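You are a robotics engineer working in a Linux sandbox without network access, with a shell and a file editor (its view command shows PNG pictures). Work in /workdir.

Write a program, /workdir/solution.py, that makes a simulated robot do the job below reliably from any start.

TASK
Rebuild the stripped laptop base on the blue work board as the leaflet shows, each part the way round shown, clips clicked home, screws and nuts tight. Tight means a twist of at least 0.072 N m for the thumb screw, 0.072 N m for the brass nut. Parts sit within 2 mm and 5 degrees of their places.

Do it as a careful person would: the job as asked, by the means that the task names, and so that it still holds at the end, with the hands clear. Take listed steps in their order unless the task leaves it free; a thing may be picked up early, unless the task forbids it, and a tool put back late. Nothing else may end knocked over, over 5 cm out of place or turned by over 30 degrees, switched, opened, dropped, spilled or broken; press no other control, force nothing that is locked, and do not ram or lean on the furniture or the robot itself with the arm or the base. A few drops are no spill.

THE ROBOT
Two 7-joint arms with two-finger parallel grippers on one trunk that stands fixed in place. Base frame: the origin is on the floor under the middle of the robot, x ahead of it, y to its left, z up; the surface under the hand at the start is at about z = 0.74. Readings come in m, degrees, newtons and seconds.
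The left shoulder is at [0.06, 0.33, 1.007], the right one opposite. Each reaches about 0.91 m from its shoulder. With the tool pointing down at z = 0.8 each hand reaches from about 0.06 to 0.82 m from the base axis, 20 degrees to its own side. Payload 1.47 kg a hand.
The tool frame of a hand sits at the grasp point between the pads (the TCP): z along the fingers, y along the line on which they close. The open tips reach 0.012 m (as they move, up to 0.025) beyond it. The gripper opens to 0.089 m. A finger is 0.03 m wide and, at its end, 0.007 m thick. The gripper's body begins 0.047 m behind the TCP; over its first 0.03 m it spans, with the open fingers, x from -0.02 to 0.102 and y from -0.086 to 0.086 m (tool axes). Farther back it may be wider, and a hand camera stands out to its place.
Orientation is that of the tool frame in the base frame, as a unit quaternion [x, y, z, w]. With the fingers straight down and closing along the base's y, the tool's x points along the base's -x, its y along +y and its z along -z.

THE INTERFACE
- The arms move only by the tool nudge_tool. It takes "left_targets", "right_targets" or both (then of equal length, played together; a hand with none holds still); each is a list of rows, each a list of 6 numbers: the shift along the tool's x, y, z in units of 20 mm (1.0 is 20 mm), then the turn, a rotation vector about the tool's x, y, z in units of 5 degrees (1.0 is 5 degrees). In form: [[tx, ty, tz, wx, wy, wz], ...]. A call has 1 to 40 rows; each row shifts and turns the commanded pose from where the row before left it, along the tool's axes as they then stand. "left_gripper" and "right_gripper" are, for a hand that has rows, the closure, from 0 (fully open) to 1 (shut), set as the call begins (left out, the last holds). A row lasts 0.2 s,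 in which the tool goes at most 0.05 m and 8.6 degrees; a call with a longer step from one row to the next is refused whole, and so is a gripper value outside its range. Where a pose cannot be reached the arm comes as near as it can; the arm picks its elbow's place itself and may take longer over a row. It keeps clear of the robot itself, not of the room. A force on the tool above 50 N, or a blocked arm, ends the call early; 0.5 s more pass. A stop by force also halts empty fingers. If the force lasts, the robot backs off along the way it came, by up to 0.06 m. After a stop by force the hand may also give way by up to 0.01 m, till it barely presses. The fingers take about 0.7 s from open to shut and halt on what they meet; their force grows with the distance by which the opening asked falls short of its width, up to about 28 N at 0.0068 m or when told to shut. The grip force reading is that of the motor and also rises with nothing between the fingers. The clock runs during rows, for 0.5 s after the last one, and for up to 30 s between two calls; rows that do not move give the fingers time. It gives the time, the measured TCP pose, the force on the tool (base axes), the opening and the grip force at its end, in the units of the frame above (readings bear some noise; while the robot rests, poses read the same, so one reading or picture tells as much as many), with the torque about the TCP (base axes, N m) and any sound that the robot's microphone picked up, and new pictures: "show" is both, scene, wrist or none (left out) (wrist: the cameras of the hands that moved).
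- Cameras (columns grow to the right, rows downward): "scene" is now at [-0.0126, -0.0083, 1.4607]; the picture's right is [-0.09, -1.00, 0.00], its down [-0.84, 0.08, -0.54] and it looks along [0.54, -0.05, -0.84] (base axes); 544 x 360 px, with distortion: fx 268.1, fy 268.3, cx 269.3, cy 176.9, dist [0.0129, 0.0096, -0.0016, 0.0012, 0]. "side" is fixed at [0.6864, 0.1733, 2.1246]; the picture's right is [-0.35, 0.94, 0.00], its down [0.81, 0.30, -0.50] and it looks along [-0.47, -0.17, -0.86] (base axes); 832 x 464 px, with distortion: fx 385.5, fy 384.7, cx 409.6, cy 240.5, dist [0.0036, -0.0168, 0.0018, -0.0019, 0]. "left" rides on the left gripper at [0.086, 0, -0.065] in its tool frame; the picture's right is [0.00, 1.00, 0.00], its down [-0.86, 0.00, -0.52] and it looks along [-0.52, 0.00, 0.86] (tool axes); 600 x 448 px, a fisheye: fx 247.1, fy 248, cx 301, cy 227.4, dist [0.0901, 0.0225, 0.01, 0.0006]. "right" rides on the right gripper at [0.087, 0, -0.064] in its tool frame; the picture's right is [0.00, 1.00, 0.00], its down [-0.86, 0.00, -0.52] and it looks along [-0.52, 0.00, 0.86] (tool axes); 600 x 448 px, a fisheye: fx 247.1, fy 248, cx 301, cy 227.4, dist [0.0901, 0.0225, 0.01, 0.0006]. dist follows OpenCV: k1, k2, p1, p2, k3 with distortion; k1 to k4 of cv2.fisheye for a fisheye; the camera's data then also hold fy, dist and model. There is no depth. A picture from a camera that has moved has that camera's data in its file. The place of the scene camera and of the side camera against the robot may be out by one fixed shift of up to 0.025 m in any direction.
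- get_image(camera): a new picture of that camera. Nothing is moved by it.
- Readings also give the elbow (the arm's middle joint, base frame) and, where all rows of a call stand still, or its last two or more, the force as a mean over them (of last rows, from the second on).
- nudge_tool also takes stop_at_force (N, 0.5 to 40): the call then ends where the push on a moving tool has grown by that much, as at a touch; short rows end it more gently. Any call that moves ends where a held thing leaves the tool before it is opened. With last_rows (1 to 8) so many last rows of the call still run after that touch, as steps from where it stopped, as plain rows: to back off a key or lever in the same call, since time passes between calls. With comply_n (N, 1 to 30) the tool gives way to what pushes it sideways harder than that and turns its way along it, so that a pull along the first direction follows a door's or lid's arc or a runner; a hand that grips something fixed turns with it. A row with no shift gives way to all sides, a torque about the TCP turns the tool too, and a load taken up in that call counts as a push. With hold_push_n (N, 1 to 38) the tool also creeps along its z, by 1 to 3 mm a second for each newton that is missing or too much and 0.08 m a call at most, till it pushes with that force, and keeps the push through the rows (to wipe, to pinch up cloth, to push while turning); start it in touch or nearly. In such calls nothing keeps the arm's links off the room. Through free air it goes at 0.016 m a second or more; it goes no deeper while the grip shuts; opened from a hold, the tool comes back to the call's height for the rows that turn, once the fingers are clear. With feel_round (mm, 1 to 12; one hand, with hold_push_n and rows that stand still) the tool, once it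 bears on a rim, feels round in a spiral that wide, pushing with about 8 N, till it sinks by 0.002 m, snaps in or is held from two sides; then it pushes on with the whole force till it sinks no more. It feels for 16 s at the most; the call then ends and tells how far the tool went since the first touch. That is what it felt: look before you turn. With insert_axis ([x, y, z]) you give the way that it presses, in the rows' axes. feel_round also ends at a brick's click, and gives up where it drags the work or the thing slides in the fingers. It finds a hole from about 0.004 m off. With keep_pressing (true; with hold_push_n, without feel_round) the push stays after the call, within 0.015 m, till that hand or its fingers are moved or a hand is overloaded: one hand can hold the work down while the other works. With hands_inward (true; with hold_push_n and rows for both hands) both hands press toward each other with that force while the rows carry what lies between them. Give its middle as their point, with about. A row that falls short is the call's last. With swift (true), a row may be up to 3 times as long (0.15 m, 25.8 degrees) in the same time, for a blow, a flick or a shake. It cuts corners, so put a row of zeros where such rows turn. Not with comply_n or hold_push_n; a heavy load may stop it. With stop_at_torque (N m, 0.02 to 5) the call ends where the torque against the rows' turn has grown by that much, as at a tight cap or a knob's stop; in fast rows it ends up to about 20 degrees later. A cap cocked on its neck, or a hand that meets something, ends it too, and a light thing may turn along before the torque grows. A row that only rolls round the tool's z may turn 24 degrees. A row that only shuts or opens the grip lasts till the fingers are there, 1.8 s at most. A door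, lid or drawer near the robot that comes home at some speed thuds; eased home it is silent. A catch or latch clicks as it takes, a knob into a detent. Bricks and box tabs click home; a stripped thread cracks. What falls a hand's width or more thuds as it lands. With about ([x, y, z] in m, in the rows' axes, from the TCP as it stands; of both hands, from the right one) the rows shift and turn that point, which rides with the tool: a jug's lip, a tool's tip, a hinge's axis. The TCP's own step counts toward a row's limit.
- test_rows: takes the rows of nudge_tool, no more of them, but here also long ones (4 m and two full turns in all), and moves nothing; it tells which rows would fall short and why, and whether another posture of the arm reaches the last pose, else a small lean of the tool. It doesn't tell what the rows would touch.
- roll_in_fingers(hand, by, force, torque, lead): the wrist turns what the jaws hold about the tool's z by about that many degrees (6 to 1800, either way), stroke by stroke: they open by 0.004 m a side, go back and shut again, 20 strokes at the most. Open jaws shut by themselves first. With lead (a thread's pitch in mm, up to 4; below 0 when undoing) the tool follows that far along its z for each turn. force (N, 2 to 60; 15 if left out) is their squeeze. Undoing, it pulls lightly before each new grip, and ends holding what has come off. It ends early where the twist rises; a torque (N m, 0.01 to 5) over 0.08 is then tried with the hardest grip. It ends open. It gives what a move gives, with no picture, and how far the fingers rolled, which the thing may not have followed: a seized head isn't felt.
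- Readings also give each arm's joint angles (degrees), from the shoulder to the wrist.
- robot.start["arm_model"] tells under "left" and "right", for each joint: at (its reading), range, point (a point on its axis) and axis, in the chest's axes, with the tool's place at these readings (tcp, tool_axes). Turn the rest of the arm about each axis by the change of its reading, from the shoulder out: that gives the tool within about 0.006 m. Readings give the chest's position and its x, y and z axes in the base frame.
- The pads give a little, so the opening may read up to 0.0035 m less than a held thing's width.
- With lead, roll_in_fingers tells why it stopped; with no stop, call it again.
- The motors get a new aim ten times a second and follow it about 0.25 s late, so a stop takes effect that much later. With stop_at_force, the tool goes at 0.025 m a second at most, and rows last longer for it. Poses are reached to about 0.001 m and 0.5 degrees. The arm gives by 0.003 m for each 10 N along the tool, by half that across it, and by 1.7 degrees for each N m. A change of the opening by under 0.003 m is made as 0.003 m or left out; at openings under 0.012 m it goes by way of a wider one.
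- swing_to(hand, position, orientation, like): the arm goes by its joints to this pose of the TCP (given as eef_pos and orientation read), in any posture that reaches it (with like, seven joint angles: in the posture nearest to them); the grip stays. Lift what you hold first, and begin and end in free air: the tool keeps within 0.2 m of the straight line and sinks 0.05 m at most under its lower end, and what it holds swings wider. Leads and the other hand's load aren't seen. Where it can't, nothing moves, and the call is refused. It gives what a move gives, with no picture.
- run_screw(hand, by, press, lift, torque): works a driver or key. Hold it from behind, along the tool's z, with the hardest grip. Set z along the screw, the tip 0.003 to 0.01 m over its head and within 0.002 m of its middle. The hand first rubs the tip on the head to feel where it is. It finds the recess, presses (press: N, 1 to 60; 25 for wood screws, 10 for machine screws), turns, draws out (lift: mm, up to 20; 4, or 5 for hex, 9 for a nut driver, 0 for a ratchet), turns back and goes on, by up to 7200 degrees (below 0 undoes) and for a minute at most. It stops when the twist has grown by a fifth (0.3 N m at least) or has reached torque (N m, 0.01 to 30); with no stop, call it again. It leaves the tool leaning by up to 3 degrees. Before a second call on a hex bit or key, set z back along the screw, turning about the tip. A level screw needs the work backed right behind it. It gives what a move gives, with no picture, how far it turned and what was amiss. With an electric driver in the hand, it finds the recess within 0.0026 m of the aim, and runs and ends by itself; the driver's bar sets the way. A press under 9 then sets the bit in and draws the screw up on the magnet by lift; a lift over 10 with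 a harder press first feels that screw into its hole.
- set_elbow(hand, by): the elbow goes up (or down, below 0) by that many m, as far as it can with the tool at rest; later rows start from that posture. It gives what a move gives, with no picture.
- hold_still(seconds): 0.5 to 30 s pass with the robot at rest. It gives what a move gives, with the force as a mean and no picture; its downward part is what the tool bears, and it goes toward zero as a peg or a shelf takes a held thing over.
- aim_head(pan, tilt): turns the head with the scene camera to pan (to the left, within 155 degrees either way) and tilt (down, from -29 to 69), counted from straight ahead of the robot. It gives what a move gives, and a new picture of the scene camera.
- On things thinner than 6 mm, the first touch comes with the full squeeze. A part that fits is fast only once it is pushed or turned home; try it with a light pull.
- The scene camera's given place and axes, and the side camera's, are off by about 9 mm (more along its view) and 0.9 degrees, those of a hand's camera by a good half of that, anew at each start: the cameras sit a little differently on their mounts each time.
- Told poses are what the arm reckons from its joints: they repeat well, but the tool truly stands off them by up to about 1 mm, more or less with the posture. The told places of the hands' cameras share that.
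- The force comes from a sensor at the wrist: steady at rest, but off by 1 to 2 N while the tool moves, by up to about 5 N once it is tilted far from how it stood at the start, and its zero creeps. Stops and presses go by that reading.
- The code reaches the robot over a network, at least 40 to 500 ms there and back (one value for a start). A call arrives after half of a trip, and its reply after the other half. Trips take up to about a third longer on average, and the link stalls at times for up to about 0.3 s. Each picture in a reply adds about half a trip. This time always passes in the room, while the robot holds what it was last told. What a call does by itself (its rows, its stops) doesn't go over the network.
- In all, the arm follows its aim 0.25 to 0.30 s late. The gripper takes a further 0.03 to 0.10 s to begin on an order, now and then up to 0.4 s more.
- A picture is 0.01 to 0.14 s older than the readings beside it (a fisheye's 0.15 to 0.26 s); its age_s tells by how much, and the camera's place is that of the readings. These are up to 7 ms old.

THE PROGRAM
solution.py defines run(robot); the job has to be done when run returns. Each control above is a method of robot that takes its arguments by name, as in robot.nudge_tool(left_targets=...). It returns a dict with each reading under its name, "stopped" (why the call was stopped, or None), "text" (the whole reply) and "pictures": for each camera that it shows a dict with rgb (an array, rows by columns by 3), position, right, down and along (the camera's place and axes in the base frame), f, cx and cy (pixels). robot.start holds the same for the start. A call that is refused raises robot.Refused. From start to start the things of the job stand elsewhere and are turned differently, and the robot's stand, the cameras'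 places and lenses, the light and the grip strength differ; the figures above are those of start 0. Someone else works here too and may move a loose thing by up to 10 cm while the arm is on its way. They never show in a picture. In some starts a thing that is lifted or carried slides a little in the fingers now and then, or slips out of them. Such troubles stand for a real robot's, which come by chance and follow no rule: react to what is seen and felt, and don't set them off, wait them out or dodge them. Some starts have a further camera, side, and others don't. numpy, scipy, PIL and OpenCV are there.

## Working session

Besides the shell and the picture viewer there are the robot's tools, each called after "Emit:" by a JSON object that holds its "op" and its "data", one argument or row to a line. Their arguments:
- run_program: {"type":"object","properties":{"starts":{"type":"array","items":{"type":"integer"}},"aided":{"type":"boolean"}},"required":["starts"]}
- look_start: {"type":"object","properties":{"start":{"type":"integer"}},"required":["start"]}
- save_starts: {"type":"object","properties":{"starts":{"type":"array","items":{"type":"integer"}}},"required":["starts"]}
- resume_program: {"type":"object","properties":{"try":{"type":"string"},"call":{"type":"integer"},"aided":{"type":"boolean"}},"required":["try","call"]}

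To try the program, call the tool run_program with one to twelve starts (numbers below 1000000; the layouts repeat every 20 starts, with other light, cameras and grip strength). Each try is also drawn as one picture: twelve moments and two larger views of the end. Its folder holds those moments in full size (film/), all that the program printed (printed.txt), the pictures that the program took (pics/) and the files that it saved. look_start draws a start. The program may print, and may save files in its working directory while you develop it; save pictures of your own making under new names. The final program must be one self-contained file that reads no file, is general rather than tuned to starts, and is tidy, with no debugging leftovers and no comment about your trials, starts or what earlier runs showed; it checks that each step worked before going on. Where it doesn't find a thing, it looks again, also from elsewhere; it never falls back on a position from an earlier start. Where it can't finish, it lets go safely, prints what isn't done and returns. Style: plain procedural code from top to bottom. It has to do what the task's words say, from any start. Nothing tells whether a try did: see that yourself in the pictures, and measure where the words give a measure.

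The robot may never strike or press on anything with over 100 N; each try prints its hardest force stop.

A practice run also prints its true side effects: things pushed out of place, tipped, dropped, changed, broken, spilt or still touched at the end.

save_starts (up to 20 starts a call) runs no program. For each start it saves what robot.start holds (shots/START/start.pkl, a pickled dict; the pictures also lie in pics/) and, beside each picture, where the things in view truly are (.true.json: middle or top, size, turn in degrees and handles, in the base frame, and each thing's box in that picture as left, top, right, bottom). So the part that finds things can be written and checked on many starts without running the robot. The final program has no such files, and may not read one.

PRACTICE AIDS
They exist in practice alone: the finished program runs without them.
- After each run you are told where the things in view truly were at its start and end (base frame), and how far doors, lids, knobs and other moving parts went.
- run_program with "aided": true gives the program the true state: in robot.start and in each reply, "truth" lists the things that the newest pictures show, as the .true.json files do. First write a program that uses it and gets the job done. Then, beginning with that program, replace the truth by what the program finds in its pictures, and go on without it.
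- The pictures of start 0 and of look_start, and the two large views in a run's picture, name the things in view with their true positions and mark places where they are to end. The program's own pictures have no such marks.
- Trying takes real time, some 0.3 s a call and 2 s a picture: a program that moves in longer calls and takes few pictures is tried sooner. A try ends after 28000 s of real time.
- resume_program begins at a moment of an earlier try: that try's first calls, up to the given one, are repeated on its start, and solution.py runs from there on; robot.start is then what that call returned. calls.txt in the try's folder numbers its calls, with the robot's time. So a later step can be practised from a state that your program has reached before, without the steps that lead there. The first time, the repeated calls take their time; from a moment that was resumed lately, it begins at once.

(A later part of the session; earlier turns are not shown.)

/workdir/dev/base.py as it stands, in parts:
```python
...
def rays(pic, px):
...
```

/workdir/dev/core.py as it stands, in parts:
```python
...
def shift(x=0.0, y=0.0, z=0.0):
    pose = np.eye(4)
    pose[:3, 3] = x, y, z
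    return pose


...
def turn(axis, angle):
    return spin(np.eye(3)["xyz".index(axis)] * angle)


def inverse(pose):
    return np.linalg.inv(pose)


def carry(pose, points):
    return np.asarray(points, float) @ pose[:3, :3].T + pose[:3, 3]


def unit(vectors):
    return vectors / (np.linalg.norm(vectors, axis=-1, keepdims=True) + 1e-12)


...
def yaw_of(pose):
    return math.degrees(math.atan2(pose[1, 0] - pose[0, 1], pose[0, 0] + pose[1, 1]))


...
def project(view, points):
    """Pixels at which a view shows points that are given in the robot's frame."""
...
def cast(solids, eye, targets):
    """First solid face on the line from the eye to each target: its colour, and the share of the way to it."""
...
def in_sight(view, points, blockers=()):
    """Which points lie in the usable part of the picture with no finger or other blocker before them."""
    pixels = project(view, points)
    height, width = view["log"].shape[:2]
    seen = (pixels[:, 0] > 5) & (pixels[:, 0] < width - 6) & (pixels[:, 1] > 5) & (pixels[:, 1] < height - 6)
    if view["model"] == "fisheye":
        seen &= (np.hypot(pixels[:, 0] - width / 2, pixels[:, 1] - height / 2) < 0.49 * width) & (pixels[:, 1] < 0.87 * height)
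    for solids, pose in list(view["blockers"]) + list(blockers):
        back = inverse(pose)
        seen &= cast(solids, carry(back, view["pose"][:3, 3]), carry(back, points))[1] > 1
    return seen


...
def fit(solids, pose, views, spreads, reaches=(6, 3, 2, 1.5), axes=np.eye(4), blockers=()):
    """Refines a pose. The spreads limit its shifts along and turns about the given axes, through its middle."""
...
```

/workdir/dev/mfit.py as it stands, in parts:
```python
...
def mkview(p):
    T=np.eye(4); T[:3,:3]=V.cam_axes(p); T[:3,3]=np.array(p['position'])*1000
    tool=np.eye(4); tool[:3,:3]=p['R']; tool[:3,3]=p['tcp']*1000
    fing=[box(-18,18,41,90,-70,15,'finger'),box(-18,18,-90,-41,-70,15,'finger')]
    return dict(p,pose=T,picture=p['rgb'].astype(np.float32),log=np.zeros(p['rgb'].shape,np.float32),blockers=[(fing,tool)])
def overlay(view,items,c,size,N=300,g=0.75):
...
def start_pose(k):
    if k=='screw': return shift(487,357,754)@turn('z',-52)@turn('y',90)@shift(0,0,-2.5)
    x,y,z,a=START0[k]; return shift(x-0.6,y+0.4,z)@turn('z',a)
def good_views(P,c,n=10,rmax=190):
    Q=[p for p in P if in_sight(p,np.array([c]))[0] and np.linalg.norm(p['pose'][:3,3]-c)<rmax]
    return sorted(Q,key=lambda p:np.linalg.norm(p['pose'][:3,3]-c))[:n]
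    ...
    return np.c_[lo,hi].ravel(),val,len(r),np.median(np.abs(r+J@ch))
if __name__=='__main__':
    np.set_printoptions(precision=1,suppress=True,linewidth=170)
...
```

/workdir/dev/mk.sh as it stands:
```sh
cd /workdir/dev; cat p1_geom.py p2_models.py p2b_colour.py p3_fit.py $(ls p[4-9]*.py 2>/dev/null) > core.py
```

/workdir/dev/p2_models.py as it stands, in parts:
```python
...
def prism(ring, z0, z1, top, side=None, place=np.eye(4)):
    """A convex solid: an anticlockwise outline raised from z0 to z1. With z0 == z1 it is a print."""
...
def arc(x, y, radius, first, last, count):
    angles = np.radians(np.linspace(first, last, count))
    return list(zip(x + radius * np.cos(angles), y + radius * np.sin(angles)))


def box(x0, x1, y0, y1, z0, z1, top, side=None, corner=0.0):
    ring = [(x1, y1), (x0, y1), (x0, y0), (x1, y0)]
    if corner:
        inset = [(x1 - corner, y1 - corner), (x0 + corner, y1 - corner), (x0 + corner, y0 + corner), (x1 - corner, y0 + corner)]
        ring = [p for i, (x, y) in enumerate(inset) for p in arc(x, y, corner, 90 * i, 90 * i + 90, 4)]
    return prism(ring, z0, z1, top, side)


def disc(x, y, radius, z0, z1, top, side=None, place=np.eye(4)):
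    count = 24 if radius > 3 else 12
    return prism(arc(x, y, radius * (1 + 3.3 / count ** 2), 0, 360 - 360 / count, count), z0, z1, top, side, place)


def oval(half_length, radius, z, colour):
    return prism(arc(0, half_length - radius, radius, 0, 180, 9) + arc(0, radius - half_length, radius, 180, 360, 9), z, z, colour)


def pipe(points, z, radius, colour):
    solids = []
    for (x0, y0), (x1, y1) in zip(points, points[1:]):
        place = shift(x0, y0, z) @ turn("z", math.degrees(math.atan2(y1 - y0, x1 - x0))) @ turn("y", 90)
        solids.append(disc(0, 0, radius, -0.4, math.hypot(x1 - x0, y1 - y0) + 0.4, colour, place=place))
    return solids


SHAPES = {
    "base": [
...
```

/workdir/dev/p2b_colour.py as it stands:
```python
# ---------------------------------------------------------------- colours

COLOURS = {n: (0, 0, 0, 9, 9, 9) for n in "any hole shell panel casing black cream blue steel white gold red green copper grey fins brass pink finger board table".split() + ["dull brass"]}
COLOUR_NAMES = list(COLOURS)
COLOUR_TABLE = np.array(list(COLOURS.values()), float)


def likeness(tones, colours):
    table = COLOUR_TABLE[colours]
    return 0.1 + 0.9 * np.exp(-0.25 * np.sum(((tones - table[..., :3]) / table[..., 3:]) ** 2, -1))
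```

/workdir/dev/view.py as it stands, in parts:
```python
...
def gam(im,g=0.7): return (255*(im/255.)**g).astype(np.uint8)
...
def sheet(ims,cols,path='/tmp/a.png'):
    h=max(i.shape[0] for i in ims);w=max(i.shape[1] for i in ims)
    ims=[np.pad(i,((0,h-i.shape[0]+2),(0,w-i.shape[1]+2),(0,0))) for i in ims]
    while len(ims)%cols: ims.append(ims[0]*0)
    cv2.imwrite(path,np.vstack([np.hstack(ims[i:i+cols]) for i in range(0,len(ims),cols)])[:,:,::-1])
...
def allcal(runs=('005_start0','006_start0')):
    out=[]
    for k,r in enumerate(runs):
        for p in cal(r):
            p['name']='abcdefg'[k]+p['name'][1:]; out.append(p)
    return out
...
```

View /tmp/a.png

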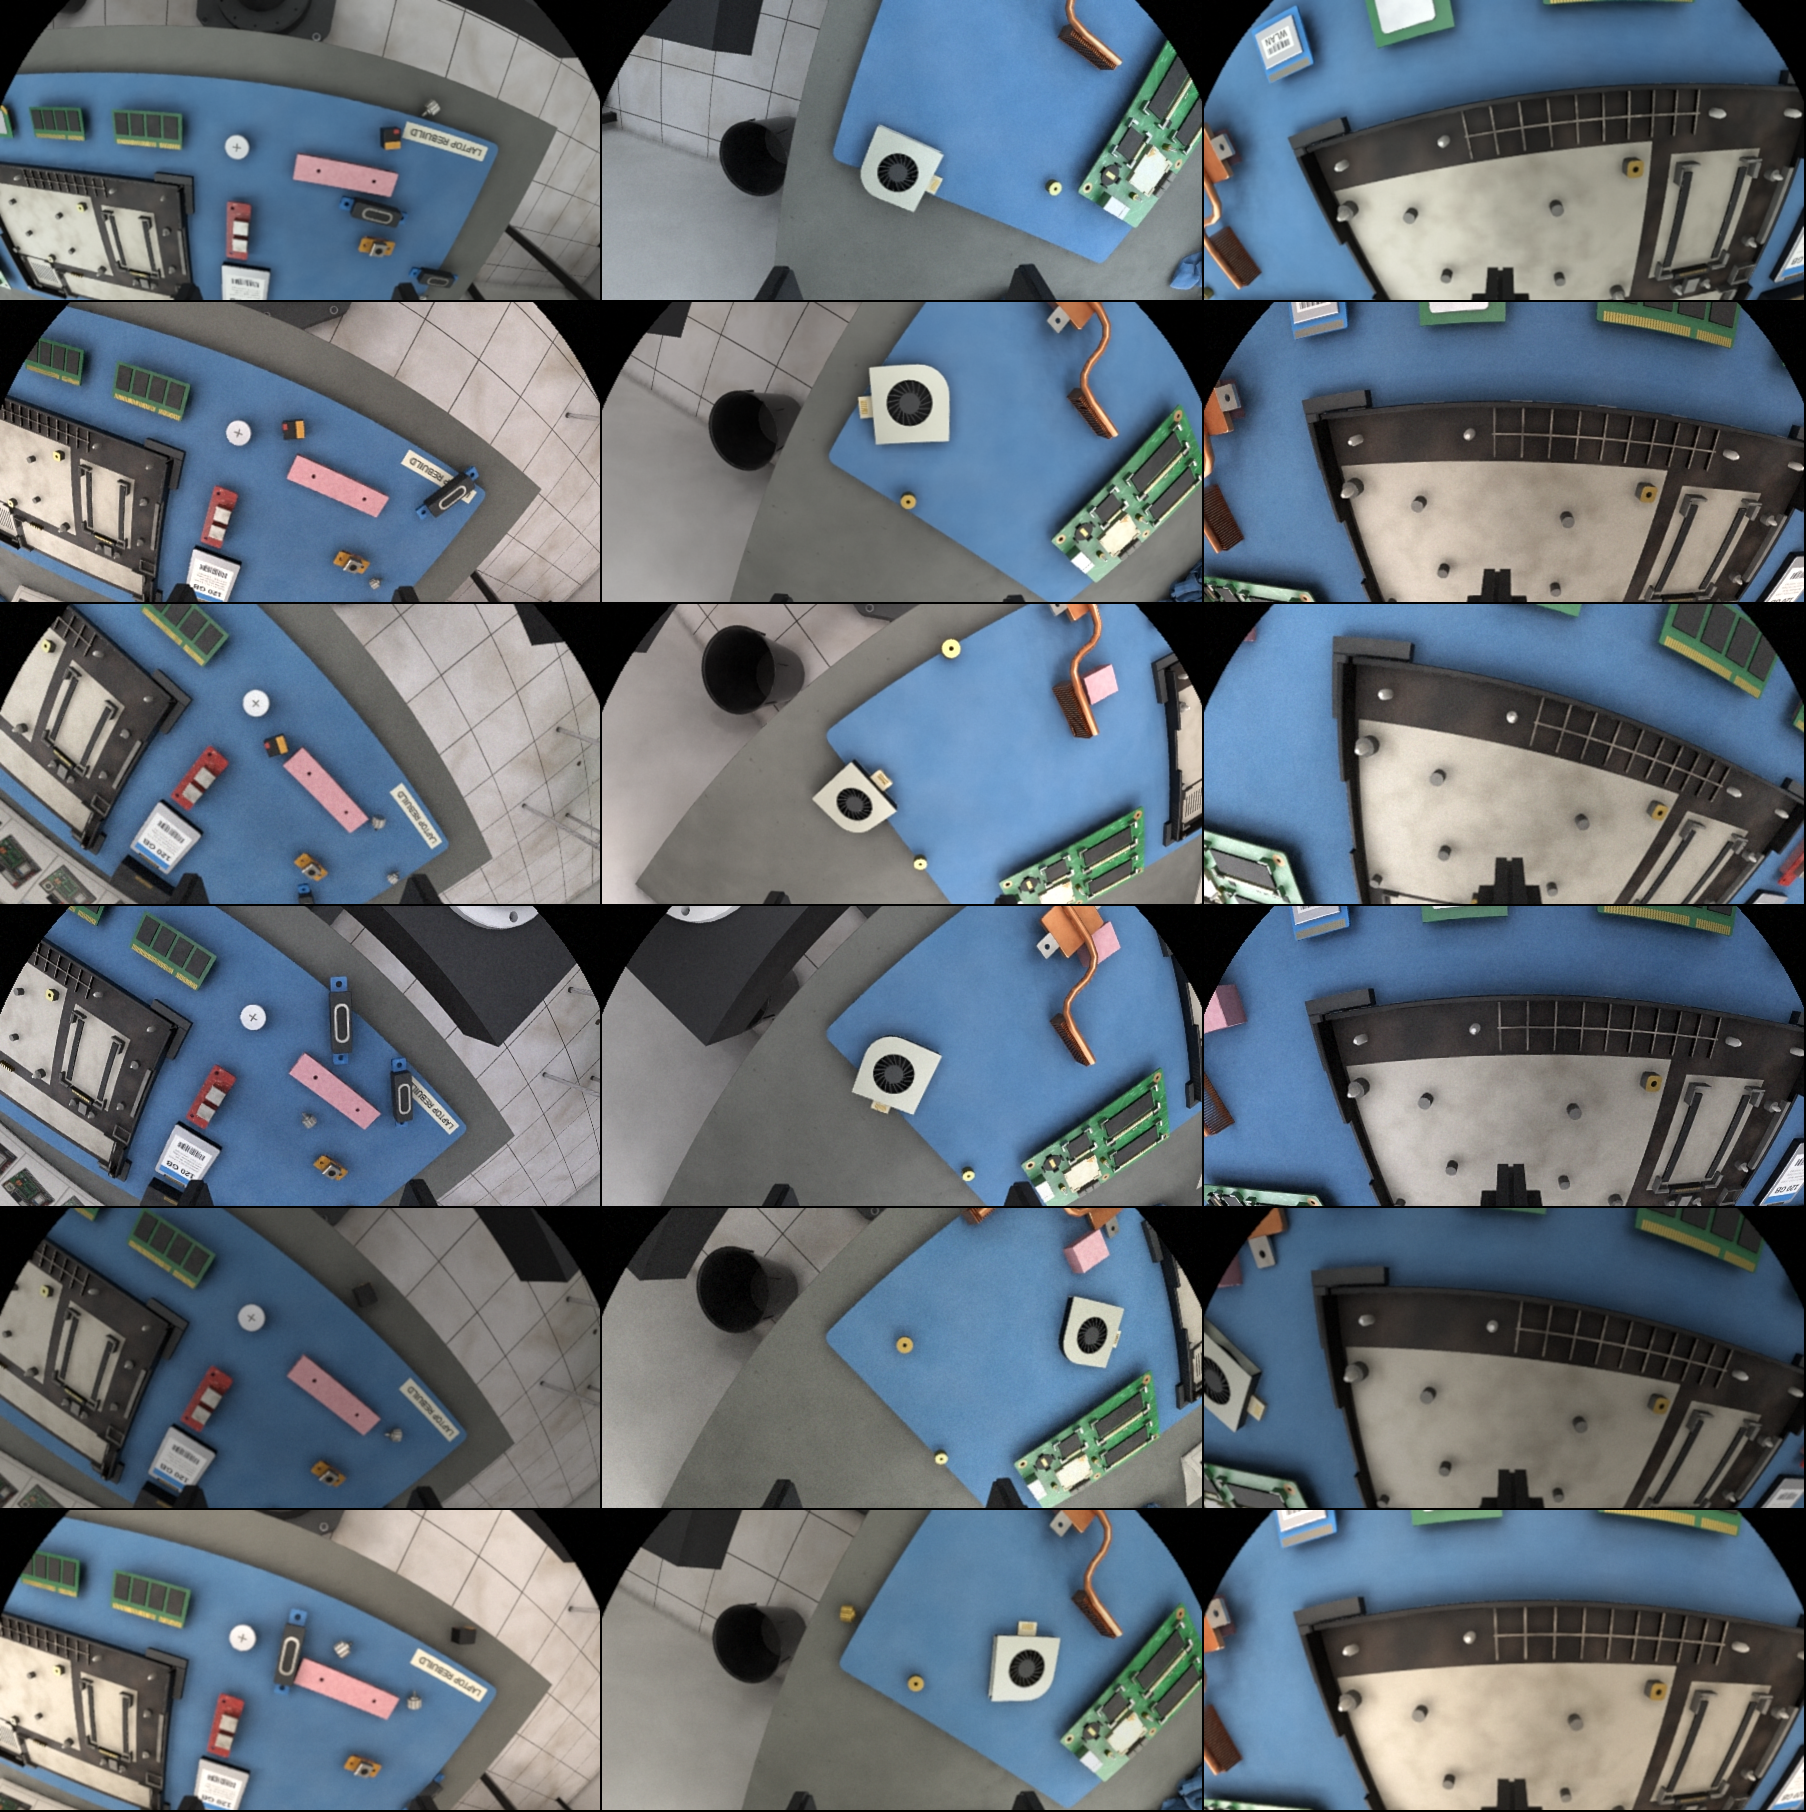

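```bash
cd /workdir/dev; python3 - <<'E'
s=open('p2_models.py').read()
i=s.index('SHAPES = {')
new='''def guides(x0, x1, y0, y1, z0, z1, leg, colour):
    """Four angles round the corners of a rectangle."""
    solids = []
    for x, inward_x in ((x0, 1), (x1, -1)):
        for y, inward_y in ((y0, 1), (y1, -1)):
            for length_x, length_y in ((leg, 0), (0, leg)):
                solids.append(box(*sorted([x - 2 * inward_x, x + length_x * inward_x]),
                                  *sorted([y - 2 * inward_y, y + length_y * inward_y]), z0, z1, colour))
    return solids


SHAPES = {
    "base": [
        box(-105, 105, -150, 150, -3, 0, "shell"),
        box(55, 97, -62, 130, 0, 0, "panel"), box(42, 94, -130, -78, 0, 0, "panel"),
        box(-76, 38, -145, 34.5, 0, 0, "panel"), box(-68, 22, 47, 113.5, 0, 0, "panel"),
        box(-57, 13, 98, 104, 0, 1.6, "black"), box(-57, 13, 56, 62, 0, 1.6, "black"),
        box(17.5, 20.5, 65, 95, 0, 5.5, "any"), box(28, 42, 80, 90, 0, 4.4, "plastic"),
        box(-55, 5, 141, 145.5, 0, 4.4, "plastic"), box(27, 45.7, 128.2, 149, 0, 4.3, "any"),
        *[disc(x, y, 4, 0, 4.4, "plastic") for x, y in ((35, 98), (35, 72), (1, 128), (-51, 128))],
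        *[disc(x, y, 3.4, 0, 7, "plastic") for x, y in ((28, -138), (6, -20), (-46, -20), (-54, -100), (-8, -92))],
        *[disc(x, y, 4.9, 0, 7, "plastic") for x, y in ((28, 22), (-64, -138))],
        *[disc(x, y, 2, 0, 13, "any") for x, y in ((28, 22), (-64, -138))],
        *[disc(-90, y, 2.2, 0, 9, "any") for y in (130, 70, -70, -130)],
        *[box(x - 4.4, x + 4.4, y - 4.4, y + 4.4, 0, 7, "brass", "plastic", 1.5) for x, y in ((28, -66), (-64, 22))],
        *guides(52, 100, -66.5, 134.5, 0, 6.8, 16, "plastic"), *guides(39.7, 96.3, -132.3, -75.7, 0, 5.2, 10, "plastic"),
        *guides(-61.4, 17.4, 52.6, 107.4, 0, 5.5, 10, "plastic"),
        *[box(x0, x1, y, y + 2.7, 0, 11.4, "shell") for x0, x1, y in ((48.5, 105, 147.3), (-105, -64, 147.3), (0, 105, -150), (-105, -47, -150))],
        box(102.3, 105, -150, -67, 0, 11.4, "shell"), box(95, 105, 140, 150, 0, 14.3, "shell"), box(95, 105, -150, -145, 0, 14.3, "shell"),
        *[box(*sorted([x * x0, x * 113.5]), *sorted([y * y0, y * 158.5]), -3, 3.5, "shell")
          for x in (1, -1) for y in (1, -1) for x0, y0 in ((106, 120.5), (75, 151))]],
    "fan": [
        prism(arc(10, 10, 18, 0, 90, 8) + [(-28, 28), (-28, -28), (28, -28)], 0, 10, "casing", "black"),
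        disc(-1, 1, 16.7, 10, 10, "black"),
        box(-39, -28, -8, 8, 0, 3, "cream")],
    "speaker": [
        box(-8, 8, -24, 24, 0, 13, "black", corner=2),
        box(-6, 6, 24, 35, 0, 4.5, "blue"), box(-6, 6, -35, -24, 0, 4.5, "blue"),
        disc(0, 29.7, 2.3, 4.5, 4.5, "hole"), disc(0, -29.7, 2.3, 4.5, 4.5, "hole"),
        oval(15.4, 5.6, 13.2, "trim"), oval(12.9, 3.9, 13.21, "black")],
    "drive": [
        box(-39, 39, -27, 27, 0, 8, "white", "black", corner=2),
        box(23, 33, -22, 22, 8, 8, "blue"),
        box(35, 39, -13, 13, 8, 8, "gold")],
    "switch card": [
        box(-8, 8, -18, 18, 0, 2, "orange", corner=2),
        box(-7, 7, -7, 7, 2, 9, "steel"),
        disc(0, 0, 4, 9, 9, "black"),
        disc(0, 13, 1.75, 2, 2, "hole"), disc(0, -13, 1.75, 2, 2, "hole")],
    "port card": [
        box(-32, 32, -11, 11, 0, 1.6, "red", corner=2),
        box(3, 17, -3, 11, 1.6, 8.6, "steel"), box(-17, -3, -3, 11, 1.6, 8.6, "steel"),
        disc(26, -6, 1.8, 1.6, 1.6, "hole"), disc(-26, -6, 1.8, 1.6, 1.6, "hole")],
    "jack": [
        box(-7, 7, -8, 8, 0, 13, "black"),
        box(-7, 7, 2.2, 8, 13, 13, "orange"),
        box(-5, -1, -7.8, -4.4, 13, 13, "red"),
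        disc(0, 6.5, 4.6, 8, 8, "orange", place=turn("z", 180) @ turn("x", 90)),
        disc(0, 6.5, 2.6, 8.01, 8.01, "hole", place=turn("z", 180) @ turn("x", 90))],
    "mainboard": [
        box(-54, 54, -88, 88, 0, 1.6, "green", corner=3),
        *[disc(x, y, 5.2, 1.6, 1.6, "ring") for x, y in ((46, 80), (-46, 80), (46, -8), (-46, -80))],
        box(13, 35, 8, 68, 1.6, 4.6, "bed"), box(-39, -17, 8, 68, 1.6, 4.6, "bed"),
        box(39.8, 43.6, 11, 65, 1.6, 5.1, "cream"), box(-12.4, -8.6, 11, 65, 1.6, 5.1, "cream"),
        box(-10, 30, -54, -14, 1.6, 5.2, "cream"),
        box(-44.5, -23.5, -38, -14, 1.6, 4.6, "bed"),
        disc(-32, -59, 10, 1.6, 3.6, "bed"), box(-38, -26, -61, -57, 3.6, 3.6, "gold"),
        box(35.4, 44, -48.6, -19.6, 1.6, 8.6, "plastic"),
        box(7, 15, -88, -74, 1.6, 7.6, "steel"), box(-10, 5, -88, -74, 1.6, 8.6, "steel"), box(-28, -13, -88, -74, 1.6, 13.6, "steel"),
        *[disc(10, y, 3, 1.6, 8, "brass") for y in (-6, -62)], *[disc(10, y, 1.4, 8, 13, "steel") for y in (-6, -62)],
        *guides(8.7, 39.3, 3.7, 72.3, 1.6, 7.5, 7, "steel"), *guides(-43.3, -12.7, 3.7, 72.3, 1.6, 7.5, 7, "steel"),
        *guides(-47.8, -20.2, -41.3, -10.7, 1.6, 7, 6, "steel")],
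    "screw": [
        disc(0, 0, 5.8, 1, 10, "knurl"), disc(0, 0, 4, 0, 1, "knurl"), disc(0, 0, 1.4, -5, 0, "knurl")],
    "processor": [
        prism([(17.5, 17.5), (-11.5, 17.5), (-17.5, 11.5), (-17.5, -17.5), (17.5, -17.5)], 0, 1.5, "green"),
        prism([(-6.5, 17.5), (-11.5, 17.5), (-17.5, 11.5), (-17.5, 6.5)], 1.5, 1.5, "gold"),
        box(-11, 12.6, -12.6, 11, 1.5, 2.7, "white", corner=1.5)],
    "heat sink": [
        box(-16.7, 16.7, -19.7, 19.7, 0, 2, "copper", corner=1),
        box(-6, 6, 19.7, 34, 0, 1.6, "steel"), box(-6, 6, -34, -19.7, 0, 1.6, "steel"),
        disc(0, 28, 1.9, 1.6, 1.6, "hole"), disc(0, -28, 1.9, 1.6, 1.6, "hole"),
        box(51, 100, -52.3, -42, -17, 1.5, "fins"),
        *pipe([(-13, 0), (16, 0), (28, -2.5), (35, -9), (38, -19), (39, -33), (43, -43), (54, -47), (100, -47)], 4.5, 2.7, "copper")],
    "nut": [
        disc(0, 0, 6.3, 0, 10, "brass", "dull brass"),
        disc(0, 0, 1.7, 10, 10, "hole"), disc(0, 0, 1.7, 0, 0, "hole", place=turn("x", 180))],
    "memory": [
        box(-15, 15, -34, 34, 0, 3, "green"),
        box(11, 15, -31.5, 9, 3, 3, "gold"), box(11, 15, 13, 32, 3, 3, "gold"),
        *[box(-12.4, 6.5, y - 6.5, y + 6.5, 3, 4.2, "black") for y in (-24, -8, 8, 24)]],
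    "cell": [disc(0, 0, 10, 0, 3.2, "white", "steel")],
    "radio card": [
        box(-13.5, 13.5, -15, 15, 0, 1.4, "blue"),
        box(9.5, 13.5, -13.5, 13.5, 1.4, 1.4, "any"),
        box(-10, 7, -12, 12, 1.4, 2.9, "white")],
    "battery": [
        box(-23.5, 23.5, -100, 100, 0, 18, "black", corner=1),
        box(-18.1, 18.1, -22, 78.3, 18, 18, "white"), box(-18.1, 18.1, 78.3, 92.2, 18, 18, "red"),
        box(-23.5, -17, -76, -54, 18, 18, "gold")],
    "foam": [
        box(-11, 11, -45, 45, 0, 9, "pink"),
        disc(0, 25, 1.7, 9, 9, "hole"), disc(0, -25, 1.7, 9, 9, "hole")],
}


'''
open('p2_models.py','w').write(s[:i]+new)
open('p2b_colour.py','w').write('''# ---------------------------------------------------------------- colours

COLOURS = {n: (0, 0, 0, 9, 9, 9) for n in "any hole shell panel plastic casing black bed cream blue trim steel knurl white gold orange red green ring copper fins brass pink board table".split() + ["dull brass"]}
COLOUR_NAMES = list(COLOURS)
COLOUR_TABLE = np.array(list(COLOURS.values()), float)


def likeness(tones, colours):
    table = COLOUR_TABLE[colours]
    return 0.1 + 0.9 * np.exp(-0.25 * np.sum(((tones - table[..., :3]) / table[..., 3:]) ** 2, -1))


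''')
E
sh mk.sh; python3 mfit.py 2>&1 | grep -v "^    .*\(plastic\|shell\|any\)" | cut -c1-150 | head -120
```

```text
Traceback (most recent call last):
  File "/workdir/dev/mfit.py", line 58, in <module>
    Q=good_views(P,c,30 if k=='base' else 10,260 if k=='base' else 190); t=time.time()
  File "/workdir/dev/mfit.py", line 25, in good_views
    Q=[p for p in P if in_sight(p,np.array([c]))[0] and np.linalg.norm(p['pose'][:3,3]-c)<rmax]
                       ~~~~~~~~^^^^^^^^^^^^^^^^^
  File "/workdir/dev/core.py", line 288, in in_sight
    seen &= cast(solids, carry(back, view["pose"][:3, 3]), carry(back, points))[1] > 1
            ~~~~^^^^^^^^^^^^^^^^^^^^^^^^^^^^^^^^^^^^^^^^^^^^^^^^^^^^^^^^^^^^^^^
  File "/workdir/dev/core.py", line 275, in cast
    colours[near[hit]] = np.array([COLOUR_NAMES.index(c) for c in solid["colours"]])[faces[hit]]
                                   ~~~~~~~~~~~~~~~~~~^^^
ValueError: 'finger' is not in list
```

```bash
cd /workdir/dev; sed -i "s/'finger'/'black'/g" mfit.py; cat > /tmp/m.py <<'E'
import sys; sys.path.insert(0,'/workdir/dev')
from mfit import *
np.set_printoptions(precision=1,suppress=True,linewidth=170)
P=[mkview(p) for p in V.allcal()]
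M,a=fit(SHAPES['mainboard'],start_pose('mainboard'),good_views(P,np.array([558,-370,762.]),14,230),[3,3,.02,.02,.02,3]); print(M[:3,3],yaw_of(M),a)
# elevation views: warp onto vertical planes through guide faces
def elev(p0,p1,n=3,zr=(-2,16)):
    p0,p1=np.array(p0,float),np.array(p1,float); c=carry(M,[*(p0+p1)/2,5]); d=unit(p1-p0); nrm=np.array([d[1],-d[0],0])
    Q=[p for p in P if in_sight(p,c[None])[0]]
    sc=lambda p: (unit(p['pose'][:3,3]-c)@nrm)/np.linalg.norm(p['pose'][:3,3]-c)
    out=[]
    for p in sorted(Q,key=sc)[::-1][:n]:
        u,v=np.meshgrid(np.arange(0,np.linalg.norm(p1-p0),0.08),np.arange(zr[1],zr[0],-0.08))
        X=np.stack([p0[0]+u*d[0],p0[1]+u*d[1],v],-1)
        im=V.gam(cv2.remap(p['rgb'],*project(p,carry(M,X)).astype(np.float32).transpose(2,0,1),cv2.INTER_LANCZOS4),0.7)
        for z in range(0,16,2):
            r=int((zr[1]-z)/0.08); cv2.line(im,(0,r),(10,r),(255,0,255)); cv2.putText(im,str(z),(11,r+4),0,.35,(255,0,255)); im[r,::12]=(255,0,255)
        out.append(im)
    return out
ims=elev((-50,74.3),(-24,74.3))[:0]
ims+=elev((-24,74.3),(-50,74.3))+elev((-45.3,80),(-45.3,54))
ims+=elev((-49.8,-2),(-49.8,-28))+elev((-12,-8),(-12,-34),3)[:0]+elev((-10,-8),(-10,-34))
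ims+=elev((-44.5,-46),(-44.5,-72))+elev((23,-3),(-3,-3))
ims+=elev((50,-19.6),(24,-19.6))+elev((16,-14),(-10,-14))
V.sheet(ims,6)
E
python3 /tmp/m.py
```

```text
[ 557.  -369.5  762.1] -0.01321048373005639 0.7720375540132269
```

View /tmp/a.png

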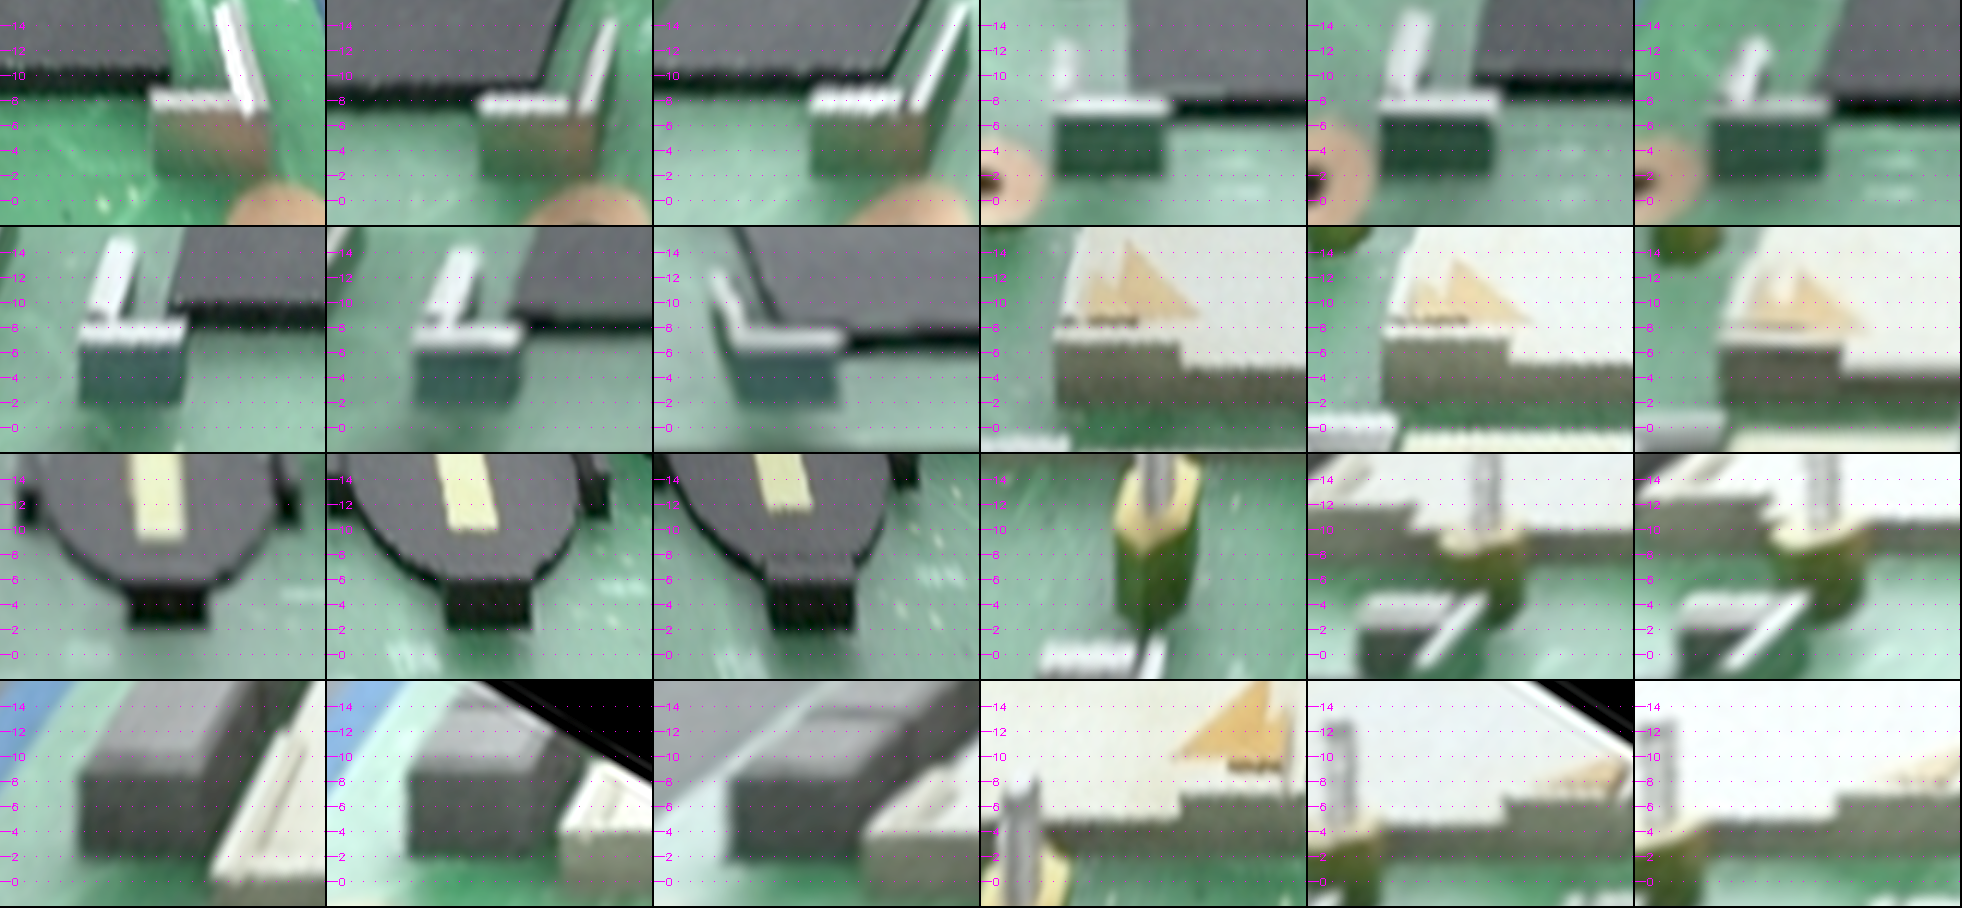

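```bash
cd /workdir/dev
python3 - <<'E'
s=open('p2_models.py').read()
s=s.replace("1.6, 7.5, 7, \"steel\")","1.6, 6.6, 7, \"steel\")").replace("1.6, 7, 6, \"steel\")","1.6, 6.5, 6, \"steel\")").replace("box(-10, 30, -54, -14, 1.6, 5.2,","box(-10, 30, -54, -14, 1.6, 4.8,")
open('p2_models.py','w').write(s)
E
cat > p2c_tones.py <<'E'
COLOUR_NAMES = list(COLOURS)
COLOUR_TABLE = np.array(list(COLOURS.values()), np.float32)


def tones_of(picture):
    """Brightness, blueness and greenness of each pixel, in light that is evened out by the blue board's colour."""
    small = cv2.resize(picture, None, fx=0.125, fy=0.125, interpolation=cv2.INTER_AREA) + 4
    logs = np.log(small)
    blueness = logs[..., 2] - logs[..., 0]
    board = (blueness > 0.45) & (blueness < 1.2) & (small[..., 1] > 40) & (small[..., 1] > small[..., 0] * 1.2)
    gains = np.ones(3)
    if board.sum() > 20:
        middle = np.median(logs[board], 0)
        board &= np.abs(logs - middle).max(2) < 0.5
        weight = cv2.GaussianBlur(board.astype(np.float32), (0, 0), 7)
        shading = cv2.GaussianBlur((logs - middle).mean(2) * board, (0, 0), 7) / (weight + 0.05)
        gains = np.exp(-cv2.resize(shading, picture.shape[1::-1]))[..., None] * (np.array([75, 115, 165]) / np.exp(middle))
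    red, green, blue = np.log(picture * gains + 10).astype(np.float32).transpose(2, 0, 1)
    return np.dstack([(red + green + blue) / 3 - 4.8, blue - red, green - (red + blue) / 2])


def likeness(tones, colours):
    table = COLOUR_TABLE[colours]
    return 0.1 + 0.9 * np.exp(-0.25 * np.sum(((tones - table[..., :3]) / table[..., 3:]) ** 2, -1))


def density(tones, middle, spread):
    """A bell with long tails: how usual these tones are for a colour."""
    return (1 + np.sum(((tones - middle) / spread) ** 2, -1) / 5) ** -4 / np.prod(spread, -1)


E
python3 - <<'E'
s=open('/workdir/dev/p2b_colour.py').read()
open('/workdir/dev/p2b_colour.py','w').write(s[:s.index('COLOUR_NAMES')])
s=open('/workdir/dev/p3_fit.py').read().replace('view["log"]','view["tones"]')
open('/workdir/dev/p3_fit.py','w').write(s)
s=open('/workdir/dev/mfit.py').read().replace("log=np.zeros(p['rgb'].shape,np.float32)","tones=tones_of(p['rgb'].astype(np.float32))")
open('/workdir/dev/mfit.py','w').write(s)
E
echo 'cd /workdir/dev; cat p1_geom.py p2_models.py p2b_colour.py p2c_tones.py p3_fit.py $(ls p[4-9]*.py 2>/dev/null) > core.py' > mk.sh; sh mk.sh
cat > colstat.py <<'E'
import sys; sys.path.insert(0,'/workdir/dev')
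from mfit import *
from collections import defaultdict
def rays_of(view,px):
    p=dict(view,position=view['pose'][:3,3],right=view['pose'][:3,0],down=view['pose'][:3,1],along=view['pose'][:3,2]); return V.rays(p,px)
def gather(D,name,T,v):
    S=SHAPES[name]; C=np.concatenate([s['corners'] for s in S]); px=project(v,carry(T,C))
    lo=np.maximum(px.min(0)-14,0).astype(int); hi=np.minimum(px.max(0)+14,[599,447]).astype(int)
    if (hi-lo).min()<16: return
    u,w=np.meshgrid(np.arange(lo[0],hi[0]),np.arange(lo[1],hi[1])); P=np.c_[u.ravel(),w.ravel()]
    eye=v['pose'][:3,3]; d=np.linalg.norm(T[:3,3]-eye); X=eye+rays_of(v,P)*d; B=inverse(T)
    col,sh=cast(S,carry(B,eye),carry(B,X)); ok=in_sight(v,X)&(np.linalg.norm(rays_of(v,P)[:,:2],axis=1)<0.82)
    col=np.where(np.isfinite(sh),col,-1).reshape(u.shape); t=v['tones'][lo[1]:hi[1],lo[0]:hi[0]]; ok=ok.reshape(u.shape)
    for c in np.unique(col):
        if c<0: continue
        m=(col==c)&ok; e=cv2.erode(m.astype(np.uint8),np.ones((3,3)))>0
        if e.sum()<0.3*m.sum(): e=cv2.erode(m.astype(np.uint8),np.ones((2,2)))>0
        x=t[e]
        if len(x)>2: D[COLOUR_NAMES[c],name].append(x[np.random.randint(len(x),size=min(60,3*len(x)))])
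    ring=(cv2.dilate((col>=0).astype(np.uint8),np.ones((17,17)))>0)&~(cv2.dilate((col>=0).astype(np.uint8),np.ones((5,5)))>0)&ok
    x=t[ring]
    if len(x)>10:
        x=x[np.random.randint(len(x),size=40)]
        D['board','-'].append(x[x[:,1]>0.4])
        if T[2,3]<747: D['table','-'].append(x[x[:,1]<0.2])
def st(x):
    q=np.percentile(x,[7,50,93],axis=0); return (q[0]+q[2]+2*q[1])/4,(q[2]-q[0])/2.95
def report(D,write=False,show=True):
    out={}
    for c in COLOUR_NAMES:
        K=[k for k in D if k[0]==c]
        if not K or c=='any': continue
        X=[np.concatenate(D[k]) for k in K]
        if show:
            for k,x in zip(K,X): m,s=st(x); print('   %-11s %-12s'%k,len(x),m.round(2),s.round(2))
        m,s=st(np.concatenate([x[np.random.randint(len(x),size=2000)] for x in X if len(x)])); out[c]=np.r_[m,np.hypot(s,[0.07,0.04,0.02])]
    out={'any':np.array([0,0.1,0,0.9,0.7,0.3]),**out}
    if write:
        L=['    "%s": (%s),'%(c,', '.join('%.2f'%v for v in x).replace('-0.00','0.00')) for c,x in out.items()]
        open('/workdir/dev/p2b_colour.py','w').write('# ---------------------------------------------------------------- colours\n\n# Usual brightness, blueness and greenness of each material, then the spread of each.\nCOLOURS = {\n'+'\n'.join(L)+'\n}\n')
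if __name__=='__main__':
    np.set_printoptions(precision=2,suppress=True,linewidth=170)
    P=[mkview(p) for p in V.allcal()]; D=defaultdict(list)
    L=[(k,start_pose(k)) for k in SHAPES]+[('screw',shift(280.4,273.4,746)@turn('z',-124)@turn('y',90)@shift(0,0,-2.5))]
    for k,T in L:
        S=SHAPES[k]; c=carry(T,np.concatenate([s['corners'] for s in S]).mean(0))
        T2,a=fit(S,T,good_views(P,c,30 if k=='base' else 10,260 if k=='base' else 190),[3,3,1,.02,.02,3]); print(k,T2[:3,3],'%.1f %.2f'%(yaw_of(T2),a))
        for v in good_views(P,c,25,260): gather(D,k,T2,v)
    pickle.dump(D,open('col0.pkl','wb')); report(D,True)
E
python3 colstat.py; sh mk.sh
```

```text
base [489.   -79.61 751.16] -0.0 0.75
fan [ 345.1  -507.41  748.2 ] 177.6 0.78
speaker [381.51 252.26 748.82] -4.5 0.80
drive [509.63 135.28 747.65] -0.1 0.69
switch card [417.53 265.21 756.64] 0.1 0.70
port card [424.41 125.91 755.75] -0.1 0.69
jack [311.75 243.42 749.32] -72.6 0.72
mainboard [ 556.93 -369.5   762.23] 0.0 0.76
screw [485.78 359.98 754.09] -50.6 0.57
processor [ 334.07 -151.55  756.13] -0.1 0.78
heat sink [ 367.06 -304.56  765.01] -0.6 0.64
nut [ 313.03 -291.47  748.44] -0.9 0.80
memory [334.24  38.35 756.42] -0.1 0.80
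cell [341.4  120.27 756.8 ] -0.6 0.64
radio card [ 334.06 -217.54  756.28] -0.1 0.79
battery [591.51 210.46 748.06] -0.0 0.74
foam [351.47 215.28 748.33] -0.1 0.71
screw [281.5  274.53 745.08] -123.2 0.55
   hole        speaker      1029 [-1.12  1.22  0.1 ] [0.31 0.33 0.07]
   hole        switch card  888 [-0.65 -0.22 -0.  ] [0.31 0.47 0.08]
   hole        port card    1245 [-0.69 -0.1  -0.27] [0.36 0.46 0.15]
   hole        jack         138 [-0.83 -0.   -0.02] [0.25 0.28 0.02]
   hole        heat sink    918 [-0.6   0.46 -0.01] [0.32 0.18 0.02]
   hole        nut          408 [-1.7  -0.7   0.22] [0.38 0.47 0.14]
   hole        foam         774 [-0.78 -0.21 -0.25] [0.47 0.08 0.05]
   shell       base         1500 [-0.81  0.06 -0.01] [0.34 0.06 0.02]
   panel       base         1500 [0.39 0.05 0.02] [0.12 0.02 0.01]
   plastic     base         1500 [-0.33  0.08  0.01] [0.38 0.03 0.01]
   plastic     mainboard    540 [-0.16  0.09  0.01] [0.39 0.02 0.03]
   casing      fan          300 [0.39 0.11 0.03] [0.1  0.02 0.01]
   black       base         1260 [-0.7   0.13  0.  ] [0.15 0.03 0.02]
   black       fan          360 [-1.09  0.19  0.01] [0.69 0.07 0.04]
   black       speaker      1080 [-0.71  0.22 -0.01] [0.31 0.08 0.02]
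   black       drive        1080 [-1.23  0.55 -0.01] [0.33 0.13 0.03]
   black       switch card  927 [-0.76  0.11  0.  ] [0.17 0.02 0.01]
   black       jack         600 [-0.9   0.23 -0.01] [0.37 0.26 0.02]
   black       memory       1080 [-0.54  0.16  0.03] [0.06 0.02 0.04]
   black       battery      840 [-0.78  0.3  -0.01] [0.48 0.18 0.02]
   bed         mainboard    1020 [-0.66  0.18  0.08] [0.42 0.06 0.13]
   cream       fan          300 [ 0.28 -0.12  0.07] [0.14 0.12 0.03]
   cream       mainboard    957 [ 0.27 -0.05  0.07] [0.44 0.11 0.05]
   blue        speaker      1080 [-0.2   1.02  0.06] [0.31 0.16 0.04]
   blue        drive        1500 [0.22 0.97 0.07] [0.08 0.15 0.04]
   blue        radio card   1080 [0.06 0.9  0.05] [0.09 0.11 0.02]
   trim        speaker      1080 [0.36 0.1  0.01] [0.27 0.02 0.01]
   steel       switch card  960 [ 0.14 -0.03  0.01] [0.34 0.23 0.02]
   steel       port card    1500 [ 0.09 -0.01 -0.07] [0.56 0.26 0.11]
   steel       mainboard    1020 [-0.15  0.18  0.16] [0.55 0.11 0.17]
   steel       heat sink    1140 [0.38 0.1  0.  ] [0.17 0.04 0.01]
   steel       cell         783 [ 0.11  0.33 -0.03] [0.22 0.1  0.02]
   knurl       screw        1008 [-0.08  0.2   0.01] [0.36 0.16 0.01]
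   white       drive        1500 [ 0.62  0.16 -0.  ] [0.15 0.02 0.01]
   white       processor    1020 [ 0.62  0.18 -0.01] [0.09 0.01 0.01]
   white       cell         1020 [ 0.51  0.17 -0.01] [0.11 0.01 0.01]
   white       radio card   1080 [ 0.52  0.17 -0.01] [0.16 0.03 0.01]
   white       battery      720 [ 0.53  0.15 -0.  ] [0.13 0.01 0.  ]
   gold        drive        1320 [ 0.08 -0.33  0.12] [0.23 0.14 0.04]
   gold        mainboard    540 [ 0.3  -0.42  0.16] [0.21 0.17 0.03]
   gold        processor    954 [ 0.27 -0.53  0.12] [0.06 0.2  0.05]
   gold        memory       1140 [ 0.14 -0.32  0.2 ] [0.16 0.11 0.03]
   gold        battery      720 [ 0.28 -0.37  0.14] [0.25 0.1  0.03]
   orange      switch card  1080 [-0.04 -0.76  0.16] [0.17 0.16 0.06]
   orange      jack         600 [ 0.18 -0.67  0.14] [0.11 0.16 0.05]
   red         port card    1500 [-0.25 -0.5  -0.31] [0.33 0.25 0.09]
   red         jack         393 [-0.06 -0.57 -0.33] [0.08 0.1  0.03]
   red         battery      600 [-0.18 -0.78 -0.41] [0.05 0.07 0.03]
   green       mainboard    1080 [0.01 0.26 0.29] [0.27 0.07 0.12]
   green       processor    1080 [-0.13  0.33  0.34] [0.08 0.04 0.05]
   green       memory       1140 [-0.28  0.25  0.3 ] [0.19 0.13 0.08]
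   ring        mainboard    954 [ 0.1  -0.17  0.01] [0.37 0.26 0.02]
   copper      heat sink    1260 [ 0.05 -0.59 -0.03] [0.28 0.15 0.03]
   fins        heat sink    1080 [-0.77 -0.32 -0.09] [0.37 0.36 0.06]
   brass       base         1440 [-0.06 -0.53  0.19] [0.5  0.12 0.04]
   brass       mainboard    657 [-0.73 -0.5   0.46] [0.54 0.16 0.2 ]
   brass       nut          825 [ 0.08 -0.55  0.19] [0.14 0.07 0.02]
   pink        foam         1080 [ 0.26 -0.07 -0.17] [0.29 0.03 0.02]
   board       -            11556 [-0.22  0.73  0.02] [0.2  0.04 0.01]
   table       -            194 [-0.2   0.1   0.02] [0.45 0.04 0.01]
   dull brass  nut          840 [-0.66  0.01  0.14] [0.11 0.23 0.06]
```

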